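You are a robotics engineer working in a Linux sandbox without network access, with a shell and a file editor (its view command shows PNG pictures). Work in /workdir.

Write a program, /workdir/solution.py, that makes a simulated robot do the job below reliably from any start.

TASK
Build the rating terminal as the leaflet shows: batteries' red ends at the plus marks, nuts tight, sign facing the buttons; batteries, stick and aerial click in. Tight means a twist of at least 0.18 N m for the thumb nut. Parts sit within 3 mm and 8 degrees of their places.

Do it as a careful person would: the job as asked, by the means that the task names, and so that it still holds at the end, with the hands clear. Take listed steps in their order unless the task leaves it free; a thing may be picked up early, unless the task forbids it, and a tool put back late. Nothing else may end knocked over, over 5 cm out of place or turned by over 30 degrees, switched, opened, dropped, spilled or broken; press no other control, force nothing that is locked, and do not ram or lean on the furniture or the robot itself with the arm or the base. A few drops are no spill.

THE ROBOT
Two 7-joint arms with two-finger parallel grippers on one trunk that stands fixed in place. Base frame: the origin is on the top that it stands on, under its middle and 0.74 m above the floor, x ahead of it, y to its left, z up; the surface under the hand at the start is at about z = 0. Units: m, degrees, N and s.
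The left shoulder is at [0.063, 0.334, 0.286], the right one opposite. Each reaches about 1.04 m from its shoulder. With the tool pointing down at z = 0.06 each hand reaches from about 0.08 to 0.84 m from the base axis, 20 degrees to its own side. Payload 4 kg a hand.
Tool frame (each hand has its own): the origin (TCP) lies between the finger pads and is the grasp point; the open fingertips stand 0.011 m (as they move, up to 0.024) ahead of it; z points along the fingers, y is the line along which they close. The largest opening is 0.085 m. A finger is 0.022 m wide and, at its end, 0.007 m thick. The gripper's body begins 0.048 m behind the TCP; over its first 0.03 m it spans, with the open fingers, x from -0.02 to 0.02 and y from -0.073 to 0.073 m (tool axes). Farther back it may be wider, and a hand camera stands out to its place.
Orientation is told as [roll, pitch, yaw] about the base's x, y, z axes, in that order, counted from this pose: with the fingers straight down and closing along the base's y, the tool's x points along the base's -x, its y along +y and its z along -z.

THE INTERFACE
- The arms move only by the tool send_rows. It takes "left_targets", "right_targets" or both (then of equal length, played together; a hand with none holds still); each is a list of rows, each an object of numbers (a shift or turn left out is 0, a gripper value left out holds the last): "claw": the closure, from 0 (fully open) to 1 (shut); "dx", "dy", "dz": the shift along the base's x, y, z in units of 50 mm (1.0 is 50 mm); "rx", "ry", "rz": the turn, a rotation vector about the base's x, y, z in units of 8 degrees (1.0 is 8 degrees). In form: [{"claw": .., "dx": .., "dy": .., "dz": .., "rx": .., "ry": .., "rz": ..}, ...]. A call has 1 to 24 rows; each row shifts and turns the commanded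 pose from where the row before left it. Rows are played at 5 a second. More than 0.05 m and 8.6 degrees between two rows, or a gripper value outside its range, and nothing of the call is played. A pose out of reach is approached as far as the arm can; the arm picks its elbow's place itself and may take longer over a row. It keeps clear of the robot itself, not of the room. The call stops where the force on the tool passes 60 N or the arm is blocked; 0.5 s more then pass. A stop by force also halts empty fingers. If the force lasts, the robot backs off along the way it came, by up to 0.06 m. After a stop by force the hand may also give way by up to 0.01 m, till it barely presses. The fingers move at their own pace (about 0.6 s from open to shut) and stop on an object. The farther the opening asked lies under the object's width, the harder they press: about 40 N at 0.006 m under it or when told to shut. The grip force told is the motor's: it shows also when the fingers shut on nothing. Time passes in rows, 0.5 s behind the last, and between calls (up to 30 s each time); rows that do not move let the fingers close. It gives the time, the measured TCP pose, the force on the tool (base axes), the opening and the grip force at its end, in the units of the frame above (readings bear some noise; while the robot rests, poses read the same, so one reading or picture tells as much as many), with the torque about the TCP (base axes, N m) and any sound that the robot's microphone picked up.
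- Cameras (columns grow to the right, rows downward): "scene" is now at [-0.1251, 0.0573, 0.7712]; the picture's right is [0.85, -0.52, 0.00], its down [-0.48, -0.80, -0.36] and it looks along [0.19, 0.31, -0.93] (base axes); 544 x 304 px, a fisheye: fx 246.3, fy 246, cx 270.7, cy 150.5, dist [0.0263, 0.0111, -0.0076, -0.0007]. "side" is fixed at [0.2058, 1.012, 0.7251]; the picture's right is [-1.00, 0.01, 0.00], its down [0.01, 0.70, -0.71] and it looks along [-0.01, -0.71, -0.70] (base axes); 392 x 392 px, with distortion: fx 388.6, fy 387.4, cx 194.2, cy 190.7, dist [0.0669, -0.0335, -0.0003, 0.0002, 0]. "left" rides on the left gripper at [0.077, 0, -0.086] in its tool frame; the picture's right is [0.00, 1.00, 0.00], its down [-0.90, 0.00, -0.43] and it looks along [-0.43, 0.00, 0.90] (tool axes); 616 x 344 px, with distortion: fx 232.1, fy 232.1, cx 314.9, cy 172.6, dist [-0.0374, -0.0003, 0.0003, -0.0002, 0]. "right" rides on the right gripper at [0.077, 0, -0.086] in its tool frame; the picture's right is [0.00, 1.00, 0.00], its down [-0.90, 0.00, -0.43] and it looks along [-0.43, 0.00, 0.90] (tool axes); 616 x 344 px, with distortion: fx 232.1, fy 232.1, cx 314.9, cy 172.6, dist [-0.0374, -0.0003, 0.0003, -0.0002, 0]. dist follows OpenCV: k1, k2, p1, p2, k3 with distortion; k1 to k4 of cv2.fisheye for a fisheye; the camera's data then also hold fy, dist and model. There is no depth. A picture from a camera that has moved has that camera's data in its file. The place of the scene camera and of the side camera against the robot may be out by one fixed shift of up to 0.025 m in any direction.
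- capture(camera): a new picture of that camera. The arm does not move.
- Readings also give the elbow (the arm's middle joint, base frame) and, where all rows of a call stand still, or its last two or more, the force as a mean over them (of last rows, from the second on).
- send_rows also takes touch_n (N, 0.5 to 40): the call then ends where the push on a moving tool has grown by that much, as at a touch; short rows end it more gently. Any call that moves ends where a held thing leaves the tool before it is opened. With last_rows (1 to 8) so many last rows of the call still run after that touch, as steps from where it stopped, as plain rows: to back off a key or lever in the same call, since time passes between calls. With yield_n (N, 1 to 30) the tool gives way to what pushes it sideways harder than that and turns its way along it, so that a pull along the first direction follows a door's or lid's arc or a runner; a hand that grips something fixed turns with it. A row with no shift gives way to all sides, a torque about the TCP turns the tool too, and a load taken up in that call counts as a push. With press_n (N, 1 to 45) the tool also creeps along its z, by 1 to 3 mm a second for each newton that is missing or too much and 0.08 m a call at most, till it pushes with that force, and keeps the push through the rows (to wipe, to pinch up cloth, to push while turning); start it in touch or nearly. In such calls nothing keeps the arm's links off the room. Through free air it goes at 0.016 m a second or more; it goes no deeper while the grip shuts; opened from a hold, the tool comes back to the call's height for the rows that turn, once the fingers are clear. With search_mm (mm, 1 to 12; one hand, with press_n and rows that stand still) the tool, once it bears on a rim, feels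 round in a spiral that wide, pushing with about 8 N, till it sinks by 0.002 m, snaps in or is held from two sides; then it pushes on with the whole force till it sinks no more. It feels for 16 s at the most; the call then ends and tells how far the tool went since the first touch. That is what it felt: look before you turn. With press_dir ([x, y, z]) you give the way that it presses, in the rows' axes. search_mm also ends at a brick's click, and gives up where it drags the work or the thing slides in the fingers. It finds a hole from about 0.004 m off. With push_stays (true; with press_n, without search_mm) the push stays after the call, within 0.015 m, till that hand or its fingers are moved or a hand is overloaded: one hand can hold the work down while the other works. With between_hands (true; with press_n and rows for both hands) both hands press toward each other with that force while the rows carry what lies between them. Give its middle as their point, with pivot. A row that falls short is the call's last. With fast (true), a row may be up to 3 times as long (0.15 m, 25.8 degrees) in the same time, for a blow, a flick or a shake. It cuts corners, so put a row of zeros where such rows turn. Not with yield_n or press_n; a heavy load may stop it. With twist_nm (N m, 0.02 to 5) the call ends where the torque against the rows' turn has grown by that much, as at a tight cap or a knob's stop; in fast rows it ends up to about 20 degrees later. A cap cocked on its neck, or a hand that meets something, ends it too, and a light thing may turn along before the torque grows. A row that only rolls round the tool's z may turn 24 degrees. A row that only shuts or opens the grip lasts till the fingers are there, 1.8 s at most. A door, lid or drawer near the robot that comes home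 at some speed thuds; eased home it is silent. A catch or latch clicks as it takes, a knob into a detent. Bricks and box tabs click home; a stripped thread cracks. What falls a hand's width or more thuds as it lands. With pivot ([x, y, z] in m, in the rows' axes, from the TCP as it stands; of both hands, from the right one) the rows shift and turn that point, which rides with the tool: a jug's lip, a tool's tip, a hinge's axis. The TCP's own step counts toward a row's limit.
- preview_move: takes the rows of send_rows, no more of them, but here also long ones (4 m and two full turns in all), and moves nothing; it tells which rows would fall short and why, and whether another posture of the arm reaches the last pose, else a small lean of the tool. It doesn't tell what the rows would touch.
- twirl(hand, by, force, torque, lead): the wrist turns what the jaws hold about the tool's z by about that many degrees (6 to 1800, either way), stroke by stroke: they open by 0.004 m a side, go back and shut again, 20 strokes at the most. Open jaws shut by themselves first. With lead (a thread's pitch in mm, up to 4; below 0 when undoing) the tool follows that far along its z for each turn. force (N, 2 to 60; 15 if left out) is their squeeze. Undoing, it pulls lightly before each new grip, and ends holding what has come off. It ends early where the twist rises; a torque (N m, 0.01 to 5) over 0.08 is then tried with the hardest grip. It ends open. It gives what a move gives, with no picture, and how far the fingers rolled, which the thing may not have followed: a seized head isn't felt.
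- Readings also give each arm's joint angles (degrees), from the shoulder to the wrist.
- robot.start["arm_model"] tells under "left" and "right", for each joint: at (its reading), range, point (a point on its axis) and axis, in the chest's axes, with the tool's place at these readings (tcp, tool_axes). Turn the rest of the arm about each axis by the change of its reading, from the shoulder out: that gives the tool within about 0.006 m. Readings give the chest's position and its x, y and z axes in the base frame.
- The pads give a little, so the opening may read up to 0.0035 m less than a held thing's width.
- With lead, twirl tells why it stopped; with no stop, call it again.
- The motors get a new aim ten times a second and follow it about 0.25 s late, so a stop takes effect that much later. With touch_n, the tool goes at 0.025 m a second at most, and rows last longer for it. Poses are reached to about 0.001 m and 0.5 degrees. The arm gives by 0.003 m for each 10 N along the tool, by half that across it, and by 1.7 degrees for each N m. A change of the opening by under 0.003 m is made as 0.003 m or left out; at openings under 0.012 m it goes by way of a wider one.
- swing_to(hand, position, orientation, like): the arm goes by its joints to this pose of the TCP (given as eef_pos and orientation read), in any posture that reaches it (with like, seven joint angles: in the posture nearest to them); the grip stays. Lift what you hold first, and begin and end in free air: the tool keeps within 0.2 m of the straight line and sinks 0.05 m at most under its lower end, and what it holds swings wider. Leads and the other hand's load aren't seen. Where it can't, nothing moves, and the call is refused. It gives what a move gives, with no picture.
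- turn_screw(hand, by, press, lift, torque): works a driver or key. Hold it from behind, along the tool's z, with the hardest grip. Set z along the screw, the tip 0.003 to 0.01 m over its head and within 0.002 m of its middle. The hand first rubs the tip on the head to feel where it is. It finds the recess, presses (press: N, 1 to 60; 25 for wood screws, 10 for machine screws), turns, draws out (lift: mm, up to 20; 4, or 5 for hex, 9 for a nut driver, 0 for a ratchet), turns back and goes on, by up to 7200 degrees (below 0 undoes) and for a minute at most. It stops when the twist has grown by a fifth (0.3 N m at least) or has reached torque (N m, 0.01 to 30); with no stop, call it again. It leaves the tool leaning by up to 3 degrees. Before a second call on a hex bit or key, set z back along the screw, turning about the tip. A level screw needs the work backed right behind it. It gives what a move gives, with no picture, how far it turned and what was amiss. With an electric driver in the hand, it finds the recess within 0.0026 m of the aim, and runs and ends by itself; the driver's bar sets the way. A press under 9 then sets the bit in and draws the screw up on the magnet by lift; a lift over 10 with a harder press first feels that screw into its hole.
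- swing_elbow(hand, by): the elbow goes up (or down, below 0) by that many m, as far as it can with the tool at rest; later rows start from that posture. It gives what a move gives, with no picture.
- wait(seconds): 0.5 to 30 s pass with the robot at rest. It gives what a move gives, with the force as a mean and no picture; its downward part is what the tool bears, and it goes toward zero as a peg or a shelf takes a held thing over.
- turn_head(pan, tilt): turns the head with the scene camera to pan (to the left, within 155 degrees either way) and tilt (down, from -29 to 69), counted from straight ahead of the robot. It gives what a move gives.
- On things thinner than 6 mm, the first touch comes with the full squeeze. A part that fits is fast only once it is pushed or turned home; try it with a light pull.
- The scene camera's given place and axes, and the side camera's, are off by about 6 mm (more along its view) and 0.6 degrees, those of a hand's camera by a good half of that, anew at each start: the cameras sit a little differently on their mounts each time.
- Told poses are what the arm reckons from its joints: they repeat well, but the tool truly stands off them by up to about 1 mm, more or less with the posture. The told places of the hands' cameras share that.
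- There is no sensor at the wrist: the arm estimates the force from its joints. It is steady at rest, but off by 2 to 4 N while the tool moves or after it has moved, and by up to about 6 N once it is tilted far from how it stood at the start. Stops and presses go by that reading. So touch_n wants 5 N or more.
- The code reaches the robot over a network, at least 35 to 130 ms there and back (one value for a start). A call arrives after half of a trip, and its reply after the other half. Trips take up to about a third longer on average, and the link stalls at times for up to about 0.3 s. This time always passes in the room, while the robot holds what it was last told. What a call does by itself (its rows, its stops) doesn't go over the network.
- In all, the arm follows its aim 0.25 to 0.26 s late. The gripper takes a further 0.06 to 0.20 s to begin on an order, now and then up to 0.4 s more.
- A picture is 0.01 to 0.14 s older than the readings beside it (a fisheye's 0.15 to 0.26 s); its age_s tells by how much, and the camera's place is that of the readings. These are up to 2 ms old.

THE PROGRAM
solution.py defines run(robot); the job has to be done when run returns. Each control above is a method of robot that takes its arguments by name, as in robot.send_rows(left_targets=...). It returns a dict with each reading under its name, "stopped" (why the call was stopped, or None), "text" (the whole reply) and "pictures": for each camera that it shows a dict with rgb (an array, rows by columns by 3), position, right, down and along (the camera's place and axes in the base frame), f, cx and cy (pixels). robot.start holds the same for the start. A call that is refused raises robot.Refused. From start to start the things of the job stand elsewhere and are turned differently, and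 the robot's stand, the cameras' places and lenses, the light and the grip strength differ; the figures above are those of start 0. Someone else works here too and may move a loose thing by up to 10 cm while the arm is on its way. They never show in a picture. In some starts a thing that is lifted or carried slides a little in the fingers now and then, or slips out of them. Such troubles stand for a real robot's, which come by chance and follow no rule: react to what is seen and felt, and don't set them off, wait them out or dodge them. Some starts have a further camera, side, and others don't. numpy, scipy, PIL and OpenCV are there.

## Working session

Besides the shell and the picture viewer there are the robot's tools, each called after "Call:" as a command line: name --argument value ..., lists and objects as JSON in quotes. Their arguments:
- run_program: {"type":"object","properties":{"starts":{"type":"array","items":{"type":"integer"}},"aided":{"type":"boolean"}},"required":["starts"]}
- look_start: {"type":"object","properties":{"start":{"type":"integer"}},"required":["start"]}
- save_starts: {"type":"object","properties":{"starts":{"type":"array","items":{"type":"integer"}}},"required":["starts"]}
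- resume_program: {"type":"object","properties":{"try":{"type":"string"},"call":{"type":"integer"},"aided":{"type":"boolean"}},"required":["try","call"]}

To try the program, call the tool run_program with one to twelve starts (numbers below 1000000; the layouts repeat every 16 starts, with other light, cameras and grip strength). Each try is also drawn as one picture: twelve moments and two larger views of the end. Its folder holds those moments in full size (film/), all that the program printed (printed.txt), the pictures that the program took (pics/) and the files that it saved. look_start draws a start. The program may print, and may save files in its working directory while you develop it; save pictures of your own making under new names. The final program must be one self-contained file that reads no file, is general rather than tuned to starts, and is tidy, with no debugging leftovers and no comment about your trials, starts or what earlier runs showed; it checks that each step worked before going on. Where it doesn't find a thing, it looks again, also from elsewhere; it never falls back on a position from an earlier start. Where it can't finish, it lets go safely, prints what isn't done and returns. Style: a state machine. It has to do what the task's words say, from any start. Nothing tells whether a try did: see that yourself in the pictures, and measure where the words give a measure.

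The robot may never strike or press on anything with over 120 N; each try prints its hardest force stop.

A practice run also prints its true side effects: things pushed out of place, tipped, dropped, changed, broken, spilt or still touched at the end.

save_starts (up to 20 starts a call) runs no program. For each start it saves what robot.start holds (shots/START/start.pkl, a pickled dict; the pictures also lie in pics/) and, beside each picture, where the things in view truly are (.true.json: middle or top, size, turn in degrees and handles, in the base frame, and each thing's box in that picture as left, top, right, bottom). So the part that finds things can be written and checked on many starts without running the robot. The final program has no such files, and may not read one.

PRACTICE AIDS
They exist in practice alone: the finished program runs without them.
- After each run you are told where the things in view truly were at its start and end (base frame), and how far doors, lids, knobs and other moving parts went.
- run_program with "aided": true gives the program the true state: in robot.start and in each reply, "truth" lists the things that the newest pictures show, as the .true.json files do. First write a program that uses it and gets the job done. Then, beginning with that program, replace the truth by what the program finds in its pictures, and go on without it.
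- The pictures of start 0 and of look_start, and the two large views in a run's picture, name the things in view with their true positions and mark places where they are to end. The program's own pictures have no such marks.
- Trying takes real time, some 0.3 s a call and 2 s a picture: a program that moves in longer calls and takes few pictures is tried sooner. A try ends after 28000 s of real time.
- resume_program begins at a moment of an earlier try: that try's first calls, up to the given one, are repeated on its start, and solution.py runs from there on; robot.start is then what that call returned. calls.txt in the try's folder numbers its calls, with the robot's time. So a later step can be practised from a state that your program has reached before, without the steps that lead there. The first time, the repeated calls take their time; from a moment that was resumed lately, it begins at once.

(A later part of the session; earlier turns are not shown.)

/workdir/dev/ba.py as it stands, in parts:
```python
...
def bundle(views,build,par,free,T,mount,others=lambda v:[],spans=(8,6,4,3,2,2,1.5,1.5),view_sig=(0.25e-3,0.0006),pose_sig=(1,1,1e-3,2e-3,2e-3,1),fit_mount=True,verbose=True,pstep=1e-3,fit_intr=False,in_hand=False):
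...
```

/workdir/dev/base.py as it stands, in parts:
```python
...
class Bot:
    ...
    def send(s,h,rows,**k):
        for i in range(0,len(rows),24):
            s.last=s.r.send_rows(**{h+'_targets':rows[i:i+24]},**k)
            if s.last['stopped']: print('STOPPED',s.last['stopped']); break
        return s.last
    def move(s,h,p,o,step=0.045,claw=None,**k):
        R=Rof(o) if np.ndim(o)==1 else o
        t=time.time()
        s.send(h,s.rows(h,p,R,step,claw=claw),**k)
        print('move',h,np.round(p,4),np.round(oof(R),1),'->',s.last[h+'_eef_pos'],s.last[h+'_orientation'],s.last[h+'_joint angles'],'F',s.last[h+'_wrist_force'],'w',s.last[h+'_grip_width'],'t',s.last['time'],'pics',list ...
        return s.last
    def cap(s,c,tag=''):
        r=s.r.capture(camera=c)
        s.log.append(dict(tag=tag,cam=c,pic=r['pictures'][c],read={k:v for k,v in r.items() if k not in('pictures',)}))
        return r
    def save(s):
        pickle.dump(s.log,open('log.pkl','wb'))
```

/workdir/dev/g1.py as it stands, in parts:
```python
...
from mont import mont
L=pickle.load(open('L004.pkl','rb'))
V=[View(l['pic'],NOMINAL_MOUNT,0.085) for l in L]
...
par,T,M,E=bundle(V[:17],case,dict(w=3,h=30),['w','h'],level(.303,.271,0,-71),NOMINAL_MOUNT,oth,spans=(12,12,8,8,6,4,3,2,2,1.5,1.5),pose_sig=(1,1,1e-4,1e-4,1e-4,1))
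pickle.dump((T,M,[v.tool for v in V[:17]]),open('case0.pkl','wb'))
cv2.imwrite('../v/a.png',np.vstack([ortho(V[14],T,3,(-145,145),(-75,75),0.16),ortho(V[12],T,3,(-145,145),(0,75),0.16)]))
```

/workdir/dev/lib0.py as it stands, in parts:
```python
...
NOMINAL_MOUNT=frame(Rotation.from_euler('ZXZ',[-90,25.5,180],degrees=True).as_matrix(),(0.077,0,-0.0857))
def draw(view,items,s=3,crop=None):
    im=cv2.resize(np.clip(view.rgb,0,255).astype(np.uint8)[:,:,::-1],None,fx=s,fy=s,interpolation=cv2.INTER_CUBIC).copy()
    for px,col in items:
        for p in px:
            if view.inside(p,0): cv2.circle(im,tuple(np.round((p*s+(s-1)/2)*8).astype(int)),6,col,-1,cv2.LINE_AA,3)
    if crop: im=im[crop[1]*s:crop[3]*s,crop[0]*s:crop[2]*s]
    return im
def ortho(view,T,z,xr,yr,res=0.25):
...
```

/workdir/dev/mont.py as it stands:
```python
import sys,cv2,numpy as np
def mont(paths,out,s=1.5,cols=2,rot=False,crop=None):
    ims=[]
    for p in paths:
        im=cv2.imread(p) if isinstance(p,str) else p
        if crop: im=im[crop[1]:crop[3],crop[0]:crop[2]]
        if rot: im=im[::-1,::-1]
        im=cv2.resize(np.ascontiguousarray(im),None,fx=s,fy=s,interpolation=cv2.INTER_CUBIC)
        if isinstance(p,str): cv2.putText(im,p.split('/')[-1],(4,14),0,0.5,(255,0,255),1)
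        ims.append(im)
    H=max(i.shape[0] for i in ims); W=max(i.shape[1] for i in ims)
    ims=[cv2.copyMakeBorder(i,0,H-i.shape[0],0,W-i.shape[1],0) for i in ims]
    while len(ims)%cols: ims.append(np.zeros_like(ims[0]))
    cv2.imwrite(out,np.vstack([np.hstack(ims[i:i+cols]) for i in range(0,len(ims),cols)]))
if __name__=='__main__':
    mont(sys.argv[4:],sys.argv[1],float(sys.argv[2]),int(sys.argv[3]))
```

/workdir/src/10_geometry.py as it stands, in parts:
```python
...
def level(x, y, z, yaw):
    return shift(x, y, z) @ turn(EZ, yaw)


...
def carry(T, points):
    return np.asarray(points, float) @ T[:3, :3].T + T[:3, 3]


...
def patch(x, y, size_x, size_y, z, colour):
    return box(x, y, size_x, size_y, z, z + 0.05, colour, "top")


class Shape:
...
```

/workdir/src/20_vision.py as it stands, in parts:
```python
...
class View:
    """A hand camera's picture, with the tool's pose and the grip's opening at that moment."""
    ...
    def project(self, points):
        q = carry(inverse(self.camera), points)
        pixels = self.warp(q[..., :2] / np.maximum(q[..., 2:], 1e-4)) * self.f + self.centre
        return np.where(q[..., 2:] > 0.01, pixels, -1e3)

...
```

View /workdir/v/a.png

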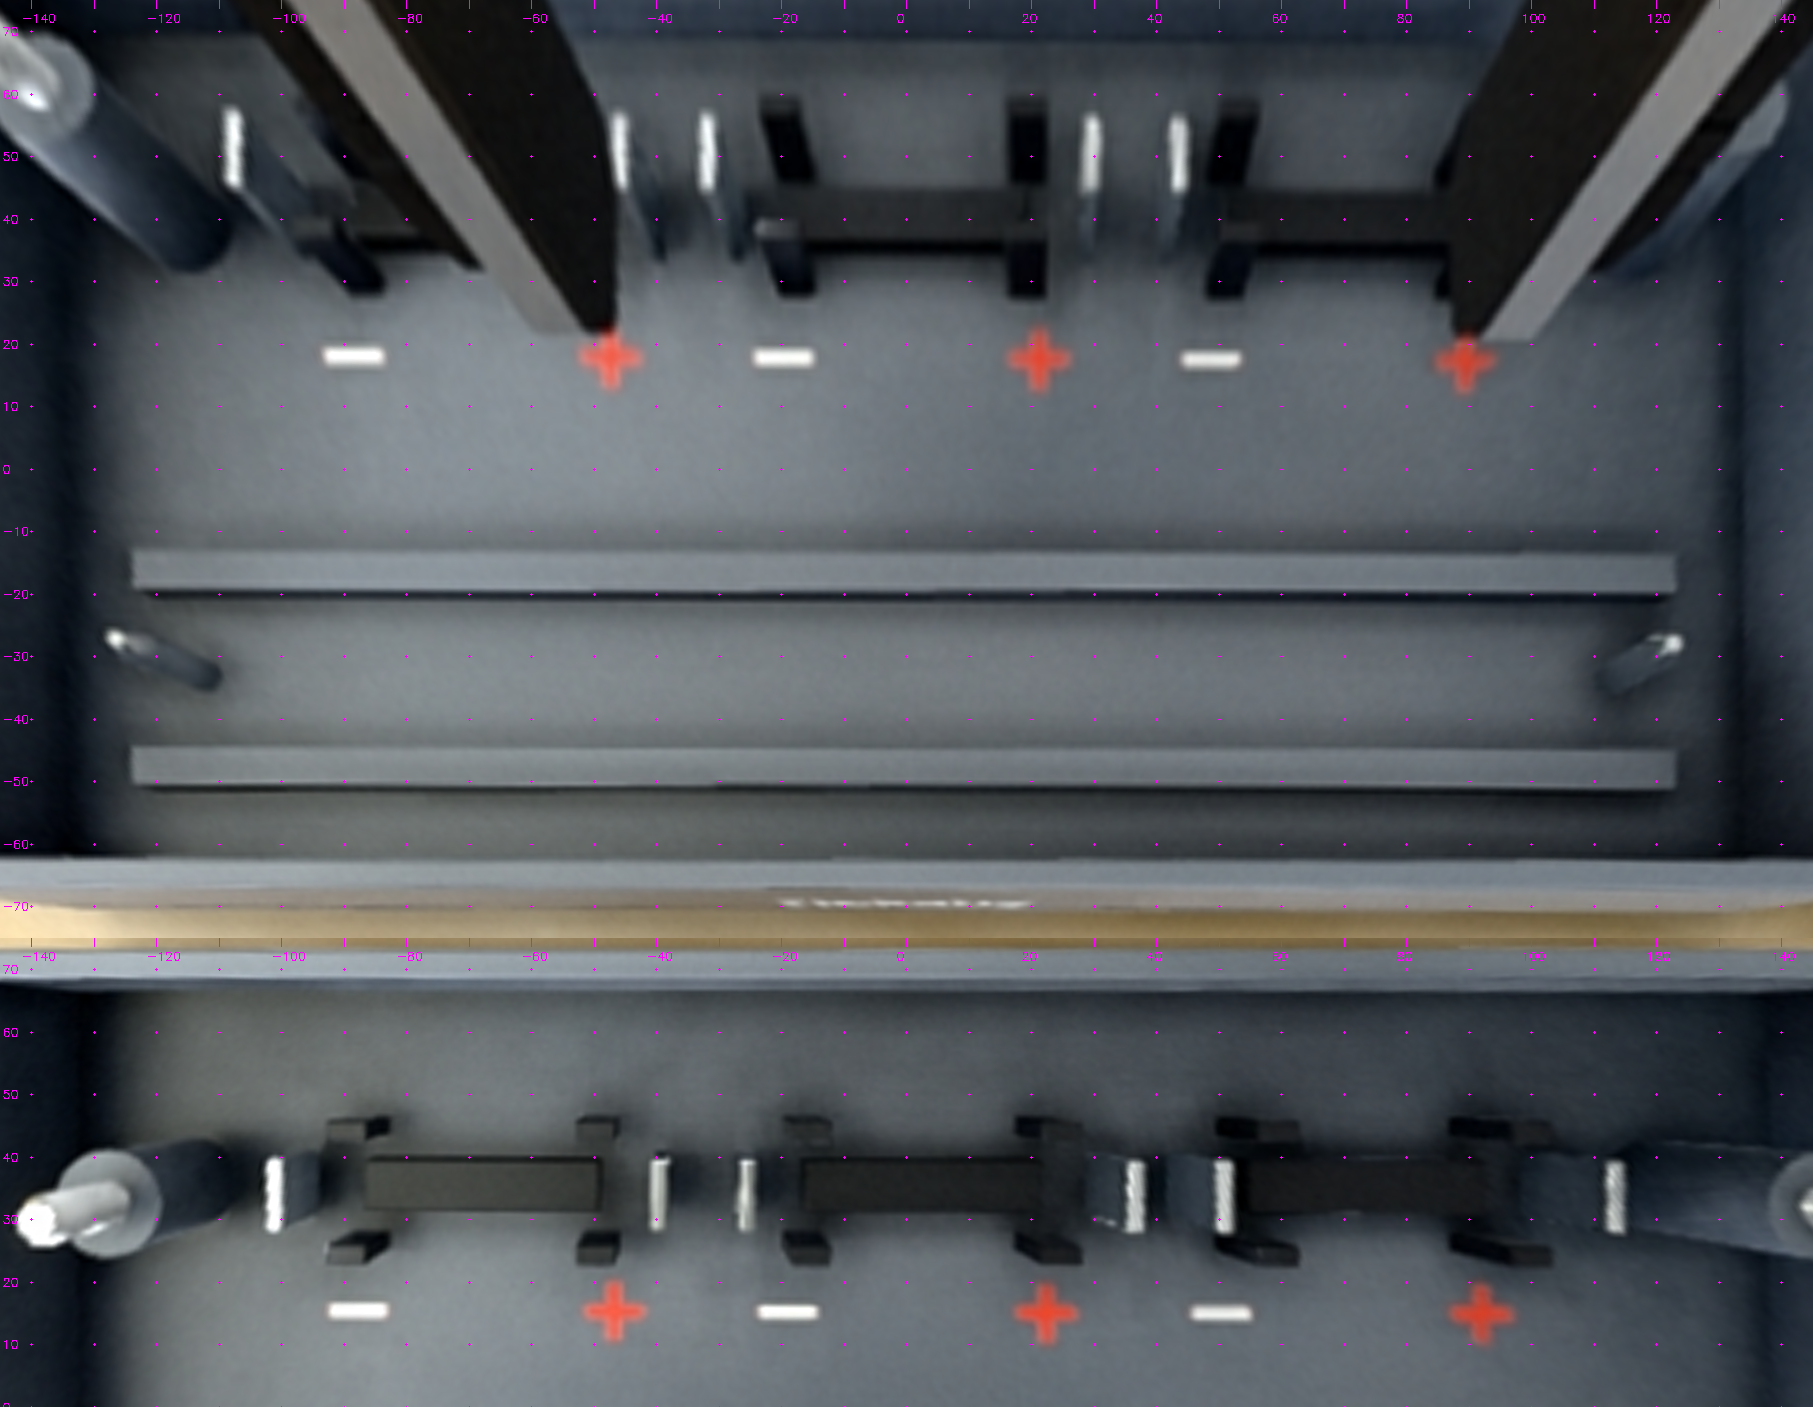

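```bash
cd /workdir/dev; cat > g2.py <<'E'
from ba import *
from mont import mont
L=pickle.load(open('L004.pkl','rb'))
V=[View(l['pic'],NOMINAL_MOUNT,0.085) for l in L]
GREY=(135,145,160); FLOOR=(100,108,118); BLACK=(40,40,40); STEEL=(215,215,215)
def case(p,lvl=2):
    w=p['w'];h=p['h'];f=p['f']
    S=[box(0,s*(70-w/2),270,w,0,h,GREY,'top') for s in(-1,1)]+[box(s*(135-w/2),0,w,140-2*w,0,h,GREY,'top') for s in (-1,1)]+[box(0,0,264,134,0,f,FLOOR,None)]
    for k in(-1,0,1):
        x=k*p['pitch']
        S+=[patch(x-p['mx'],p['my'],p['ml'],p['mw'],f,(240,240,240)),patch(x+p['mx'],p['my'],p['ml'],p['mw'],f,(230,80,60)),patch(x+p['mx'],p['my'],p['mw'],p['ml'],f,(230,80,60))]
        if lvl>0:
            S+=[box(x,p['by'],p['bl'],p['bw'],f,p['bh'],BLACK)]
            for a in(-1,1):
                S+=[box(x+a*p['cx'],p['by'],p['ct'],p['cw'],f,p['ch']-0.1,(70,78,92),None),patch(x+a*p['cx'],p['by'],p['ct'],p['cw'],p['ch']-0.05,STEEL)]
                S+=[box(x+a*p['kx'],p['by']+b*p['ky'],p['kl'],p['kw'],f,p['kh'],BLACK) for b in(-1,1)]
    if lvl>0:
        S+=[box(0,y,p['rl'],p['rw'],f,p['rh'],(125,135,146),'top') for y in(p['r1'],p['r2'])]
        for a in(-1,1):
            S+=[rod(a*p['sx'],p['sy'],p['sr'],f,p['sh']-0.1,(70,78,92),'upper'),rod(a*p['sx'],p['sy'],p['sr'],p['sh']-0.1,p['sh'],GREY,'top'),rod(a*p['sx'],p['sy'],p['tr'],p['sh'],p['th'],STEEL),rod(a*p['px'],p['py'],p['pr'],f,p['ph'],(85,92,105))]
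    return Shape(S)
hand=Shape([box(0,s*60,34,42,-60,14,UNSEEN,None) for s in (-1,1)])
oth=lambda v:[(hand,v.tool)]
par=dict(w=3,h=30,f=3,pitch=68,mx=20,my=16.5,ml=9,mw=2.4,by=36,bl=36,bw=8,bh=7,cx=27,ct=2,cw=10,ch=20,kx=18,ky=9,kl=6,kw=3,kh=17,rl=240,rw=6,rh=7,r1=-17,r2=-47,sx=115,sy=36,sr=7,sh=30,tr=3,th=42,px=111,py=-32,pr=2.2,ph=18)
par,T,M,E=bundle(V[:17],lambda p:case(p,0),par,['w','h','f','pitch','mx','my','ml','mw'],level(.303,.271,0,-71),NOMINAL_MOUNT,oth,spans=(10,8,8,6,4,3,2,2,1.5,1.5),pose_sig=(1,1,1e-4,1e-4,1e-4,1))
par,T,M,E=bundle(V[:17],case,par,list(par),T,M,oth,spans=(4,3,3,2,2,1.5,1.5),pose_sig=(1,1,1e-4,1e-4,1e-4,1))
pickle.dump((T,M,[v.tool for v in V[:17]],par),open('case0.pkl','wb'))
mont([draw(V[i],[(V[i].project(carry(T,E[i].points)),(0,255,0))],3,c) for i,c in ((12,(100,20,620,260)),(15,(180,20,616,260)))],'../v/a.png',1,1)
E
python3 g2.py
```

```text
rms/inl 0.28/0.88 0.28/0.95 0.20/0.99 0.18/0.99 0.21/0.98 0.22/0.94 0.22/0.89 0.21/0.91 0.18/0.93 0.21/0.88 0.26/0.96 0.23/0.98 0.26/0.89 0.21/0.97 0.27/0.90 0.27/0.94 0.24/0.93 bias 0.343
pose [301.433 270.918   0.   ] rpy [ -0.011   0.011 -71.133]
mount [ 77.689   0.733 -83.274] [-0.398 -0.11   0.225] +- [0.117 0.173 0.28 ] [0.017 0.032 0.049]
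view dev rms mm [0.173 0.216 0.253] [0.028 0.039 0.029]
w=3.90(0.02) h=29.08(0.32) f=7.77(0.33) pitch=67.11(0.03) mx=20.05(0.02) my=16.11(0.02) ml=9.45(0.06) mw=2.85(0.04)
rms/inl 0.27/0.86 0.26/0.87 0.20/0.94 0.20/0.95 0.22/0.92 0.22/0.90 0.21/0.87 0.21/0.87 0.20/0.85 0.21/0.85 0.26/0.92 0.25/0.90 0.25/0.86 0.22/0.92 0.25/0.86 0.26/0.84 0.23/0.83 bias 0.168
pose [301.457 270.871   0.001] rpy [ -0.025   0.025 -71.156]
mount [ 77.648   0.92  -83.342] [-0.389 -0.15   0.231] +- [0.106 0.146 0.234] [0.015 0.029 0.046]
view dev rms mm [0.187 0.243 0.209] [0.039 0.048 0.031]
w=3.84(0.02) h=29.23(0.26) f=7.83(0.26) pitch=67.14(0.02) mx=20.04(0.02) my=16.11(0.02) ml=9.32(0.06) mw=2.71(0.04) by=36.16(0.02) bl=36.00(1.00) bw=8.00(1.00) bh=7.00(1.00) cx=27.35(0.02) ct=2.47(0.05) cw=10.37(0.10) ch=21.20(0.27) kx=18.04(0.01) ky=9.03(0.01) kl=5.57(0.04) kw=2.57(0.04) kh=18.61(0.27) rl=240.00(1.00) rw=6.00(1.00) rh=7.00(1.00) r1=-17.00(1.00) r2=-47.00(1.00) sx=113.25(0.04) sy=36.19(0.02) sr=7.16(0.02) sh=29.42(0.26) tr=3.12(0.04) th=42.17(0.27) px=110.19(0.11) py=-32.18(0.07) pr=0.92(0.06) ph=19.00(0.34)
```

View /workdir/v/a.png

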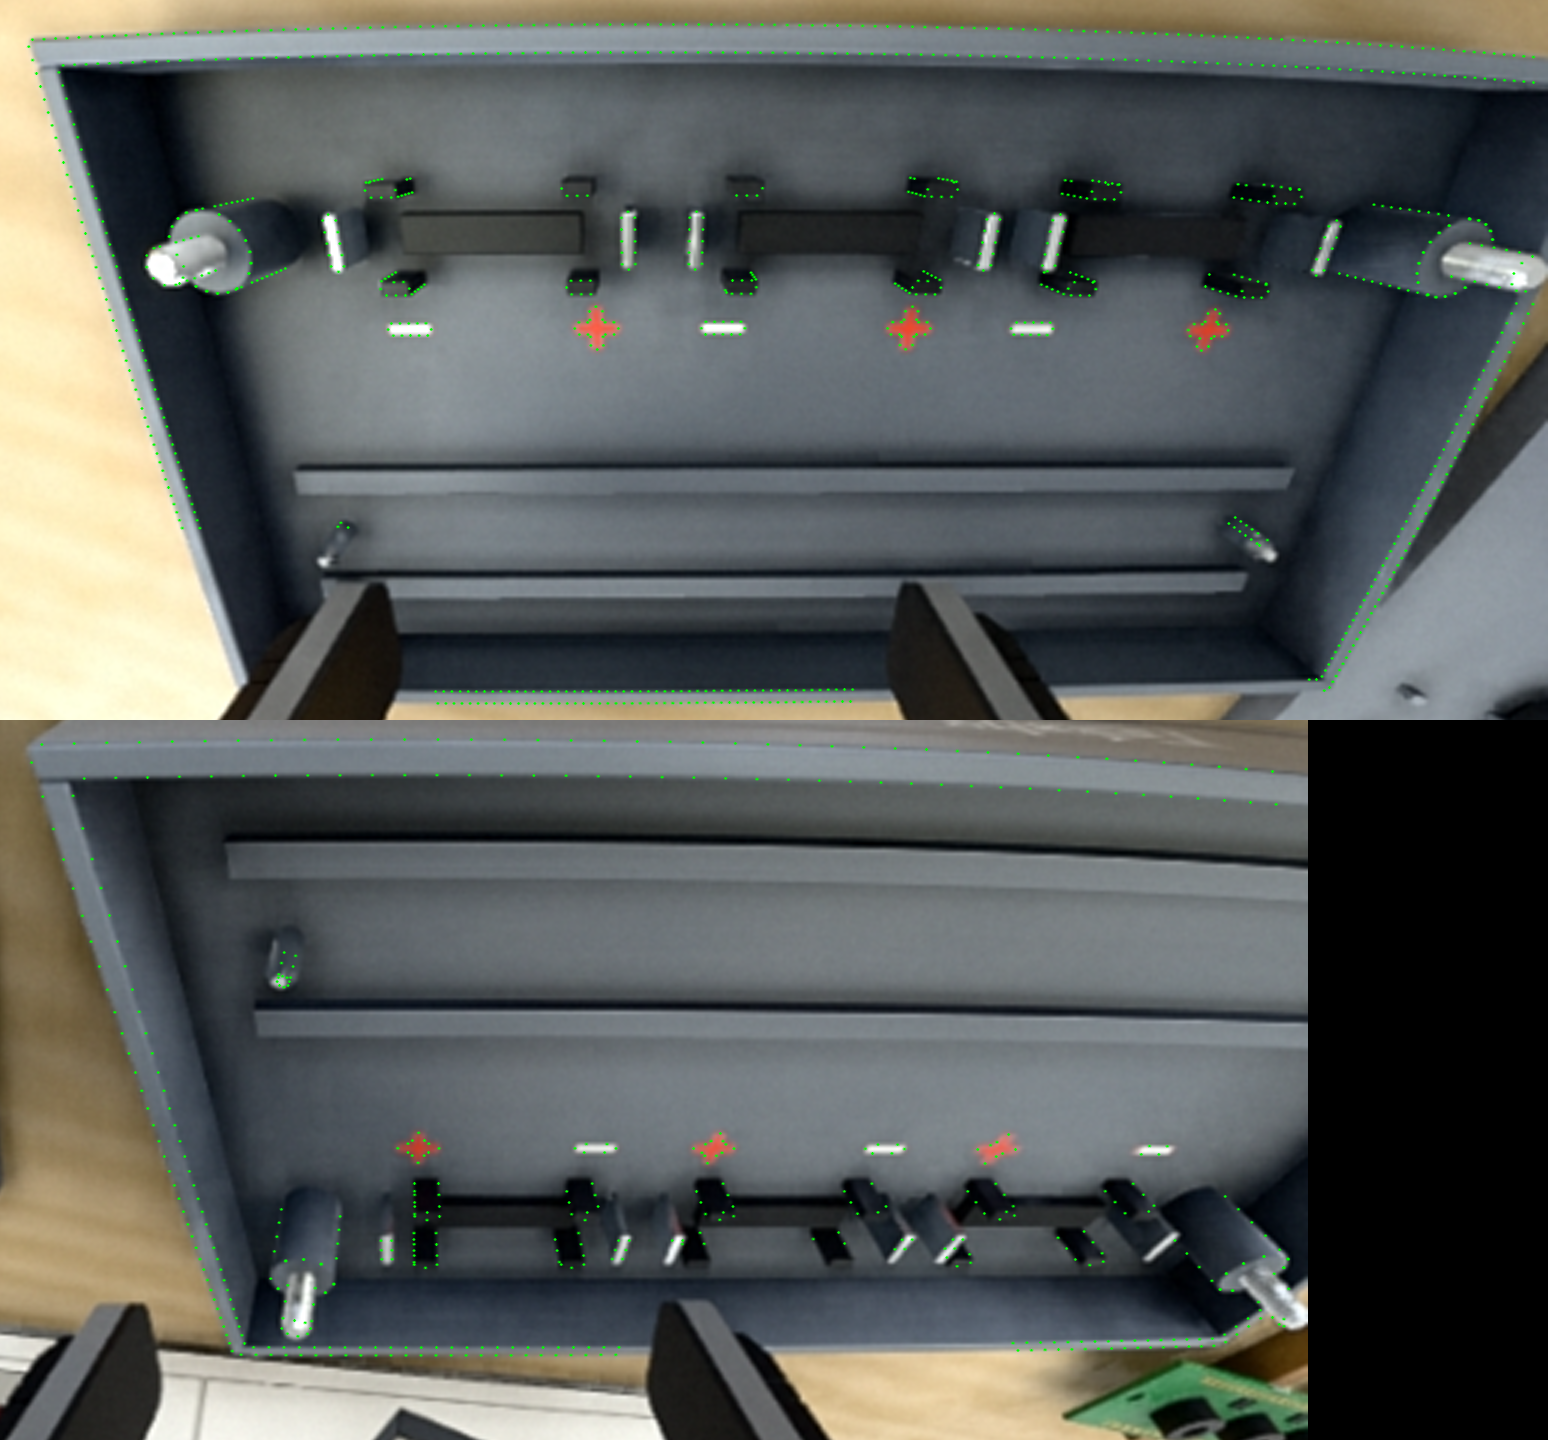

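```bash
cd /workdir/dev; sed -i "s/f=3,pitch=68/f=8,pitch=67/; s/bh=7/bh=11/; s/rh=7/rh=11/; s/h=30,/h=29.5,/; s/0,h,GREY,'top'/0,h,GREY,'all'/g; s/pr=2.2,ph=18/pr=2.2,ph=19/;s/r1=-17,r2=-47/r1=-17,r2=-47/" g2.py; python3 g2.py | tail -5
cat > g3.py <<'E'
from ba import *
from mont import mont
L=pickle.load(open('L004.pkl','rb'))
V=[View(l['pic'],NOMINAL_MOUNT,0.085) for l in L]
WHITE=(225,228,228); BLACK=(40,40,40)
COL=[(200,35,30),(230,120,20),(235,205,40),(25,155,165),(45,165,60)]
def plate(p,lvl=1):
    t=p['t']
    bores=[(k*p['pitch'],p['hy'],p['hr']) for k in range(-2,3)]+[(a*p['sx'],p['sy'],p['sr']) for a in(-1,1)]
    S=[box(0,0,270,140,0,t,WHITE,'all',bores if lvl else ())]
    if lvl:
        S+=[patch((k-2)*p['pitch'],p['cy'],p['cl'],p['cw'],t,COL[k]) for k in range(5)]
        S+=[box(0,p['by'],p['bl'],p['bw'],t,p['bh'],WHITE),patch(0,p['ly'],p['ll'],p['lw'],p['bh'],BLACK)]
        S+=[box(p['ux'],p['uy'],p['ul'],p['uw'],t,p['uh'],(50,50,50),'all'),patch(p['vx'],p['vy'],p['vl'],p['vw'],p['uh'],(5,5,5))]
        S+=[rod(p['ax'],p['ay'],p['ar'],t,p['ah'],(170,130,20),'all'),rod(p['ax'],p['ay'],p['pr'],p['ah'],p['ph'],(210,170,60))]
    return Shape(S)
hand=Shape([box(0,s*60,34,42,-60,14,UNSEEN,None) for s in (-1,1)])
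oth=lambda v:[(hand,v.tool)]
par=dict(t=4,pitch=40,hy=-32,hr=15,sx=113,sy=36,sr=3.3,cy=-6,cl=30,cw=8,by=46,bl=84,bw=18,bh=20,ly=46,ll=72,lw=5,ux=-62,uy=46,ul=22,uw=14,uh=15,vx=-62,vy=46,vl=13,vw=5.5,ax=62,ay=46,ar=6.5,ah=8,pr=2.5,ph=16)
W=V[17:28]
par,T,M,E=bundle(W,lambda p:plate(p,0),par,[],level(.183,.601,0.014,-153),NOMINAL_MOUNT,oth,spans=(12,10,8,6,4,3,2,2,1.5,1.5),pose_sig=(1,1,3e-4,1e-2,1e-2,1))
cv2.imwrite('../v/b.png',np.vstack([ortho(V[25],T,4,(-145,145),(-75,75),0.2),ortho(V[25],T,20,(-145,145),(20,75),0.2)]))
par,T,M,E=bundle(W,plate,par,list(par),T,M,oth,spans=(6,5,4,3,3,2,2,1.5,1.5),pose_sig=(1,1,3e-4,1e-2,1e-2,1))
pickle.dump((T,M,[v.tool for v in W],par),open('plate0.pkl','wb'))
mont([draw(W[i],[(W[i].project(carry(T,E[i].points)),(0,255,0))],3,c) for i,c in ((8,(100,80,580,290)),(10,(180,20,416,320)))],'../v/a.png',1,2)
def board(p):
    t=p['t']
    S=[box(0,0,236,42,0,t,(35,130,60),'all',[(a*p['hx'],0,p['hr']) for a in(-1,1)])]
    S+=[rod(k*p['pitch'],0,p['sr'],t,p['sh'],(55,55,60),'all',p['br']) for k in range(-2,3)]
    S+=[box((k-1.5)*p['pitch'],a*p['cy'],p['cl'],p['cw'],t,p['ch'],(50,52,55)) for k in range(4) for a in (-1,1)]
    S+=[patch(0,a*p['gy'],p['gl'],p['gw'],t,(175,165,70)) for a in (-1,1)]
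    return Shape(S)
par=dict(t=3,hx=110,hr=2.7,pitch=40,sr=9,sh=12,br=4,cy=11,cl=8,cw=5,ch=4,gy=17,gl=200,gw=3)
W=V[28:32]+[V[25]]
par,T,M,E=bundle(W,board,par,list(par),level(.373,.579,0.014,-92),M,oth,spans=(6,5,4,3,3,2,2,1.5,1.5),pose_sig=(1,1,3e-4,1e-2,1e-2,1),fit_mount=False)
mont([draw(W[i],[(W[i].project(carry(T,E[i].points)),(0,255,0))],3,c) for i,c in ((0,(100,150,580,250)),(3,(250,0,350,320)))],'../v/c.png',1,2)
E
python3 g3.py
```

```text
rms/inl 0.25/0.81 0.24/0.90 0.20/0.95 0.20/0.97 0.24/0.90 0.22/0.90 0.23/0.88 0.24/0.89 0.21/0.89 0.20/0.87 0.27/0.90 0.25/0.81 0.25/0.88 0.22/0.90 0.21/0.85 0.27/0.83 0.24/0.89 bias 0.079
pose [301.483 270.868   0.089] rpy [ -0.026   0.024 -71.131]
mount [ 77.625   0.885 -82.889] [-0.372 -0.14   0.216] +- [0.105 0.129 0.201] [0.014 0.029 0.045]
view dev rms mm [0.184 0.243 0.219] [0.038 0.051 0.026]
w=3.80(0.01) h=28.70(0.21) f=7.25(0.22) pitch=67.15(0.02) mx=20.04(0.02) my=16.11(0.02) ml=9.26(0.06) mw=2.64(0.04) by=36.16(0.01) bl=36.00(0.12) bw=8.15(0.04) bh=10.51(0.22) cx=27.35(0.02) ct=2.32(0.05) cw=10.25(0.10) ch=20.64(0.22) kx=18.04(0.01) ky=9.02(0.01) kl=5.67(0.04) kw=2.66(0.03) kh=18.12(0.22) rl=236.61(0.11) rw=5.91(0.02) rh=10.68(0.21) r1=-19.05(0.01) r2=-49.15(0.01) sx=113.35(0.04) sy=36.25(0.02) sr=7.08(0.02) sh=28.82(0.22) tr=2.39(0.04) th=42.64(0.23) px=110.84(0.11) py=-32.15(0.08) pr=0.96(0.06) ph=18.91(0.29)
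rms/inl 0.13/1.00 0.14/1.00 0.14/0.98 0.13/0.99 0.14/0.99 0.14/0.99 0.13/1.00 0.12/1.00 0.15/0.98 0.27/0.53 0.13/1.00 bias -0.123
pose [182.835 600.355  13.923] rpy [   0.108   -0.017 -153.105]
mount [ 78.619   0.575 -87.204] [0.541 0.246 0.145] +- [0.282 0.266 0.333] [0.05  0.064 0.113]
view dev rms mm [0.126 0.092 0.14 ] [0.003 0.007 0.019]

rms/inl 0.14/0.90 0.16/0.88 0.14/0.88 0.14/0.87 0.14/0.87 0.15/0.86 0.14/0.85 0.14/0.86 0.16/0.82 0.19/0.75 0.19/0.78 bias -0.222
pose [182.894 600.148  13.81 ] rpy [   0.051    0.06  -153.001]
mount [ 79.216   0.527 -88.188] [0.414 0.231 0.058] +- [0.212 0.214 0.326] [0.034 0.052 0.094]
view dev rms mm [0.139 0.072 0.138] [0.013 0.013 0.021]
t=5.11(0.19) pitch=42.08(0.02) hy=-34.06(0.04) hr=14.70(0.04) sx=113.15(0.08) sy=36.01(0.07) sr=3.27(0.05) cy=-10.13(0.03) cl=29.91(0.09) cw=7.78(0.07) by=44.99(0.06) bl=82.30(0.13) bw=19.95(0.10) bh=20.95(0.20) ly=46.05(0.04) ll=70.93(0.16) lw=4.71(0.06) ux=-63.27(0.10) uy=46.09(0.06) ul=20.52(0.18) uw=13.52(0.09) uh=17.98(0.22) vx=-62.55(0.47) vy=46.05(0.08) vl=12.73(0.90) vw=5.27(0.13) ax=63.10(0.10) ay=46.55(0.09) ar=4.69(0.07) ah=10.82(0.41) pr=4.29(0.09) ph=18.01(0.31)
rms/inl 0.20/0.89 0.19/0.78 0.19/0.80 0.21/0.94 0.23/0.84 bias -0.412
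pose [373.176 577.977  15.067] rpy [ -0.05    0.022 -91.509]
mount [ 79.216   0.527 -88.188] [0.414 0.231 0.058] +- [0. 0. 0.] [0. 0. 0.]
view dev rms mm [0.277 0.234 0.219] [0.017 0.024 0.03 ]
t=2.44(0.06) hx=110.13(0.10) hr=2.95(0.06) pitch=42.00(0.02) sr=8.87(0.02) sh=11.45(0.07) br=4.12(0.03) cy=11.68(0.03) cl=9.12(0.07) cw=7.42(0.07) ch=3.30(0.08) gy=17.05(0.02) gl=200.25(0.27) gw=3.19(0.05)
```

View /workdir/v/a.png

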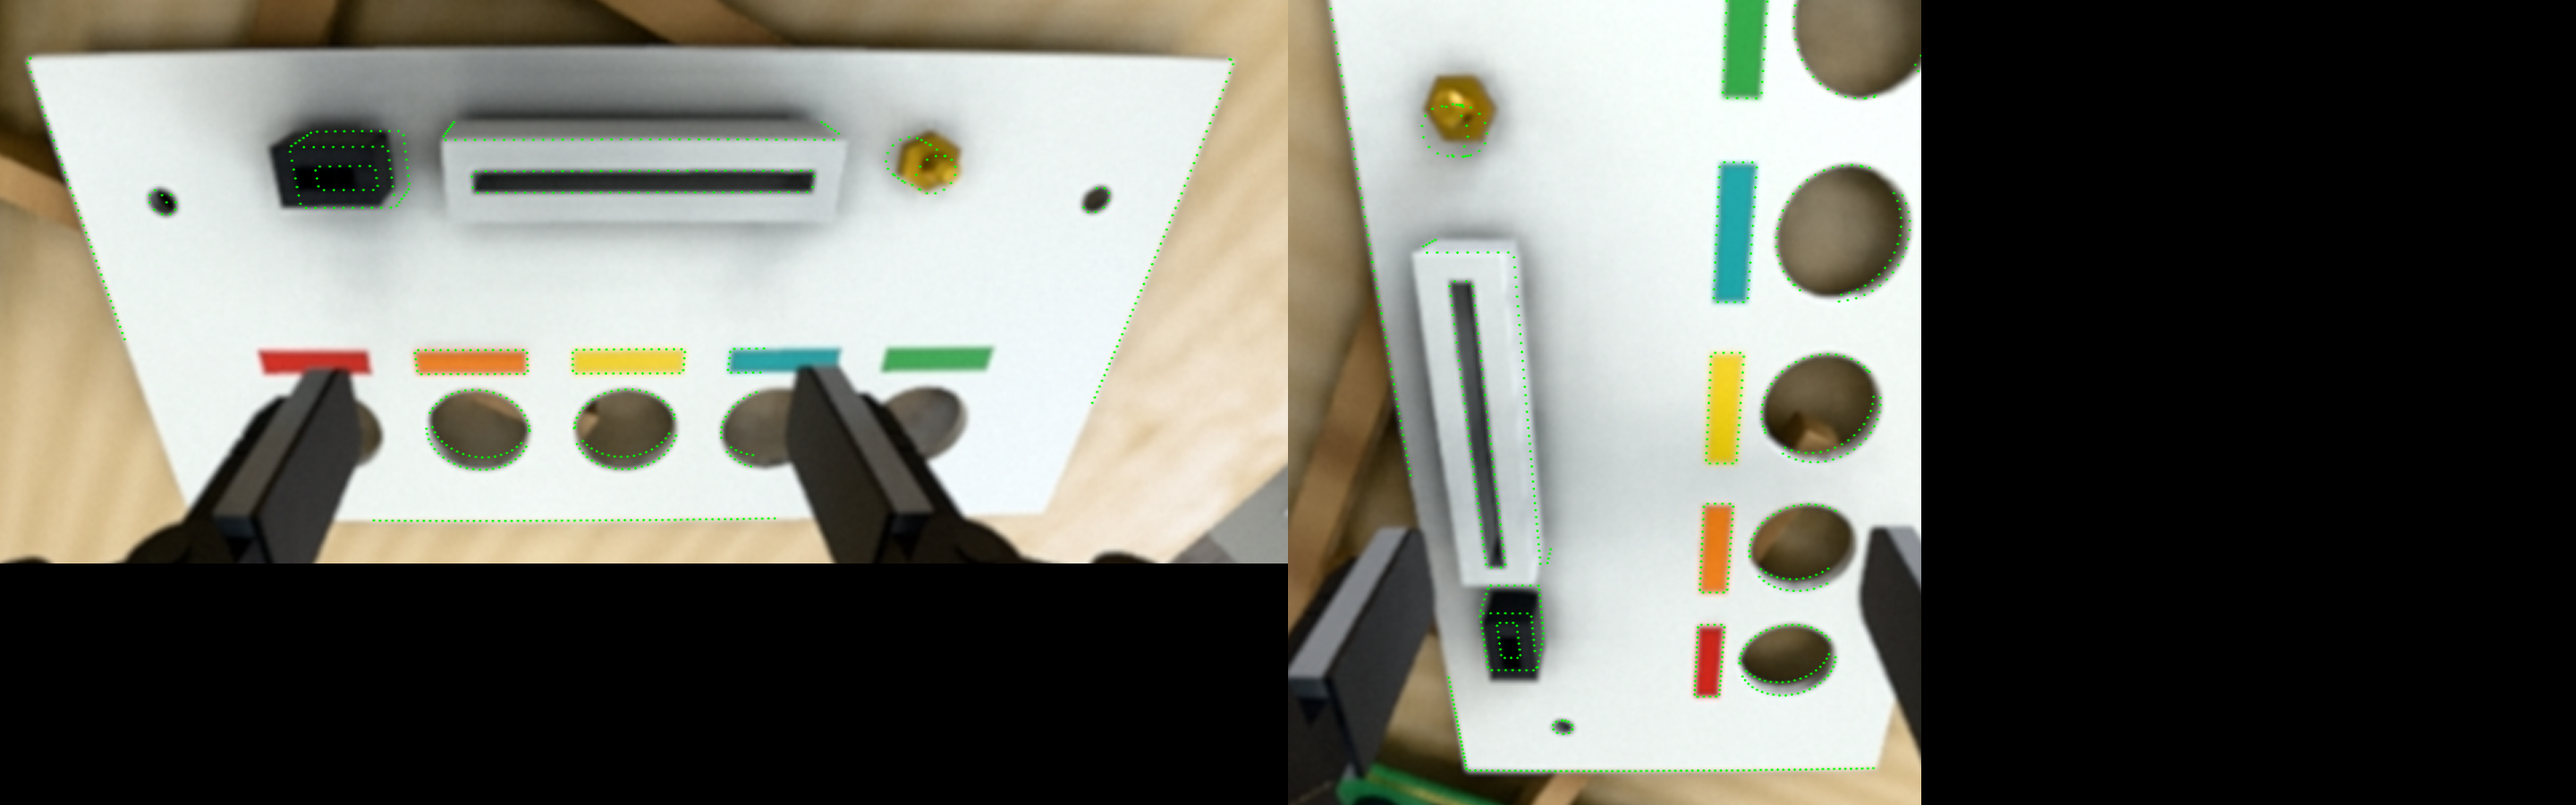

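```bash
cd /workdir; cat >> dev/base.py <<'E'
def claw(w): return float(np.clip(1-w/0.085,0,1))
def _cap(s,c,tag=''):
    r=s.r.capture(camera=c)
    s.log.append(dict(tag=tag,cam=c,pic=r['pictures'][c],read={k:v for k,v in s.last.items() if k not in('pictures',)},truth=r.get('truth')))
    return r
Bot.cap=_cap
def _grip(s,h,c):
    s.send(h,[{'claw':c}]); print('grip',h,c,s.last[h+'_grip_width'],s.last[h+'_grasp_force'],s.last['time'])
Bot.grip=_grip
E
cat dev/base.py > solution.py; cat >> solution.py <<'E'
def run(robot):
    b=Bot(robot)
    b.move('left',[0.36,0.55,0.30],[0,0,0])
    b.move('right',[0.42,-0.30,0.10],[0,0,0])
    for c in (0,0.2,0.4,0.55,0.7,0.85,1.0):
        b.grip('right',c); b.cap('right','fingers')
    b.grip('right',0)
    b.move('right',[0.30,0.0,0.20],[0,0,0])
    # left camera looks sideways at the right gripper
    b.move('left',[0.32,0.36,0.32],[0,0,-90])
    b.move('left',[0.32,0.24,0.30],[0,-50,-90])
    b.cap('left','grip_x')
    b.move('right',[0.30,0.0,0.20],[0,0,-90])
    for c in (0,0.45,0.65,0.82):
        b.grip('right',c); b.cap('left','grip_y')
    b.grip('right',0)
    b.move('right',[0.30,0.0,0.20],[0,0,0])
    b.move('left',[0.32,0.40,0.32],[0,0,-90])
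    b.move('left',[0.36,0.55,0.30],[0,0,0])
    # mast and bases
    b.move('right',[0.25,0.0,0.16],[0,0,-90]);b.move('right',[0.25,0.0,0.16],[0,-30,-179]); b.cap('right','mast')
    b.move('right',[0.25,0.12,0.12],[0,-30,-150]); b.cap('right','mast')
    b.move('right',[0.30,0.12,0.16],[0,0,-71])
    # slide the case by its back wall
    c,s=np.cos(np.radians(-71)),np.sin(np.radians(-71))
    P=lambda x,y:[0.302+c*x-s*y,0.271+s*x+c*y]
    b.move('right',P(0,68)+[0.10],[0,0,-71],claw=claw(0.025))
    b.move('right',P(0,68)+[0.038],[0,0,-71],step=0.02)
    b.grip('right',1); b.cap('right','held')
    b.move('right',P(0,68)+[0.10],[0,0,-71],step=0.02) if 0 else None
    b.save()
E
python3 - <<'E'
s=open('/workdir/solution.py').read()
s=s.replace("P=lambda x,y:[0.302+c*x-s*y,0.271+s*x+c*y]","P=lambda x,y:[0.302+(c*x-s*y)/1e3,0.271+(s*x+c*y)/1e3]")
s=s.replace("    b.move('right',P(0,68)+[0.10],[0,0,-71],step=0.02) if 0 else None\n","""    b.move('right',[0.405,0.30,0.038],[0,0,-85],step=0.01)
    b.move('right',[0.415,0.275,0.038],[0,0,-105],step=0.01)
    b.cap('right','held')
    b.grip('right',claw(0.025))
    b.move('right',[0.40,0.275,0.15],[0,0,-105],step=0.03) if 0 else b.move('right',[0.415,0.275,0.15],[0,0,-105],step=0.03)
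""")
open('/workdir/solution.py','w').write(s)
E
```

```text
(no output)
```

Call:
run_program --starts '[0]' --aided true

```text
start 0: the program ran to its end; ended at 62 s after 49 calls; force stops 0; side effects: none; picture: runs/005_start0/film.png
truly, at the start (base frame, m): terminal case middle [0.303, 0.271, 0.022], turned -71.0 degrees; switch board middle [0.373, 0.579, 0.02], turned -92.0 degrees; face plate middle [0.183, 0.601, 0.024], turned -153.0 degrees; one-star button middle [0.114, -0.076, 0.015], turned -27.0 degrees; two-star button middle [0.145, 0.188, 0.015], turned 175.0 degrees; three-star button middle [0.215, -0.125, 0.02], turned -90.0 degrees; four-star button middle [0.087, 0.032, 0.015], turned 72.0 degrees; five-star button middle [0.215, -0.025, 0.02], turned -90.0 degrees; counter sign middle [0.38, -0.025, 0.05], turned -90.0 degrees; battery middle [0.138, 0.246, 0.007], turned -24.0 degrees; battery middle [0.397, 0.06, 0.019], turned 98.0 degrees; battery middle [0.194, -0.188, 0.007], turned -90.0 degrees; thumb nut middle [0.281, 0.02, 0.019], turned -9.0 degrees; thumb nut middle [0.296, -0.053, 0.019], turned -127.0 degrees; memory stick middle [0.37, 0.065, 0.025], turned -90.0 degrees; aerial middle [0.37, -0.115, 0.052], turned -90.0 degrees
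truly, at the end (base frame, m): terminal case middle [0.354, 0.284, 0.022], turned -99.0 degrees; switch board middle [0.373, 0.579, 0.02], turned -92.0 degrees; face plate middle [0.183, 0.601, 0.024], turned -153.0 degrees; one-star button middle [0.114, -0.076, 0.015], turned -27.0 degrees; two-star button middle [0.145, 0.188, 0.015], turned 175.0 degrees; three-star button middle [0.215, -0.125, 0.02], turned -90.0 degrees; four-star button middle [0.087, 0.032, 0.015], turned 72.0 degrees; five-star button middle [0.215, -0.025, 0.02], turned -90.0 degrees; counter sign middle [0.38, -0.025, 0.05], turned -90.0 degrees; battery middle [0.138, 0.246, 0.007], turned -24.0 degrees; battery middle [0.397, 0.06, 0.019], turned 98.0 degrees; battery middle [0.194, -0.188, 0.007], turned -90.0 degrees; thumb nut middle [0.281, 0.02, 0.019], turned -9.0 degrees; thumb nut middle [0.296, -0.053, 0.019], turned -127.0 degrees; memory stick middle [0.37, 0.065, 0.025], turned -90.0 degrees; aerial middle [0.37, -0.115, 0.052], turned -90.0 degrees
5.1] F [1.0, -0.5, -1.3] w 0.0852 t 26.2 pics [] 1.45
grip right 0 0.0852 0.1 27.1
grip right 0.45 0.0473 0.0 28.5
grip right 0.65 0.0305 0.0 29.6
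grip right 0.82 0.0151 0.1 31.1
grip right 0 0.0852 0.1 32.6
move right [0.3 0.  0.2] [0. 0. 0.] -> [0.3004, 0.0002, 0.2] [0.1, -0.1, 0.0] [37.6, 21.8, -21.9, 102.4, 9.5, 57.4, 116.8] F [1.0, -1.6, 0.4] w 0.0852 t 35.7 pics [] 1.47
move left [0.32 0.4  0.32] [  0.   0. -90.] -> [0.3203, 0.4, 0.3206] [0.4, -0.1, -89.9] [34.9, -9.0, 43.6, 110.0, 6.2, 76.3, -83.2] F [-1.5, 0.5, 0.8] w 0.0852 t 37.7 pics [] 1.25
move left [0.36 0.55 0.3 ] [0. 0. 0.] -> [0.3595, 0.5505, 0.2994] [-0.2, 0.0, -0.2] [13.9, 15.1, 64.6, 98.6, -14.2, 75.5, -126.2] F [-1.8, -1.8, 1.8] w 0.0852 t 40.8 pics [] 1.61
move right [0.25 0.   0.16] [  0.   0. -90.] -> [0.2495, 0.0006, 0.1603] [-0.1, -0.2, -90.0] [58.8, 20.7, -1.5, 111.2, 0.8, 48.4, 29.2] F [1.2, -1.0, -0.5] w 0.0852 t 43.8 pics [] 1.9
move right [0.25 0.   0.16] [   0.  -30. -179.] -> [0.2493, 0.0005, 0.1606] [0.0, -29.9, -179.0] [53.2, 34.8, 14.1, 96.1, -27.0, 76.5, -26.1] F [2.3, 1.1, -0.1] w 0.0852 t 46.8 pics [] 1.63
move right [0.25 0.12 0.12] [   0.  -30. -150.] -> [0.2503, 0.1197, 0.119] [0.3, -30.1, -149.8] [62.3, 54.2, 8.6, 63.5, -19.1, 90.9, -20.8] F [0.4, -1.9, -0.8] w 0.0852 t 48.5 pics [] 0.74
move right [0.3  0.12 0.16] [  0.   0. -71.] -> [0.2997, 0.1197, 0.1608] [-0.3, 0.2, -71.2] [58.1, 35.1, -5.7, 85.9, 3.4, 59.3, 44.3] F [1.2, -0.4, 0.5] w 0.0852 t 51.4 pics [] 1.42
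move right [0.3663 0.2931 0.1   ] [  0.   0. -71.] -> [0.3657, 0.2932, 0.0986] [-0.1, -0.3, -70.8] [62.7, 66.4, -4.7, 32.3, 4.5, 81.7, 44.0] F [1.7, -0.3, -2.8] w 0.0252 t 53.3 pics [] 0.94
move right [0.3663 0.2931 0.038 ] [  0.   0. -71.] -> [0.3662, 0.2938, 0.038] [0.0, -0.2, -70.8] [62.5, 69.4, -4.7, 36.7, 4.8, 74.1, 43.7] F [1.7, 0.7, 0.2] w 0.0252 t 54.8 pics [] 0.99
grip right 1 0.0041 36.8 55.8
move right [0.405 0.3   0.038] [  0.   0. -85.] -> [0.3979, 0.2989, 0.0347] [-0.5, -0.7, -83.7] [61.1, 75.7, -2.7, 22.8, 2.6, 82.4, 34.1] F [-7.3, -6.9, 2.1] w 0.0041 t 57.4 pics [] 1.45
move right [0.415 0.275 0.038] [   0.    0. -105.] -> [0.4203, 0.273, 0.0363] [0.5, 0.0, -104.8] [59.2, 70.8, -0.2, 33.8, 0.6, 75.3, 15.8] F [-1.9, -2.3, -3.1] w 0.0065 t 58.6 pics [] 1.28
grip right 0.7058823529411764 0.0247 0.2 60.0
move right [0.415 0.275 0.15 ] [   0.    0. -105.] -> [0.414, 0.2747, 0.1497] [0.0, -0.3, -105.0] [59.5, 67.3, -0.4, 20.8, 0.4, 92.2, 15.3] F [0.6, -1.7, -2.6] w 0.0247 t 61.5 pics [] 0.69
```

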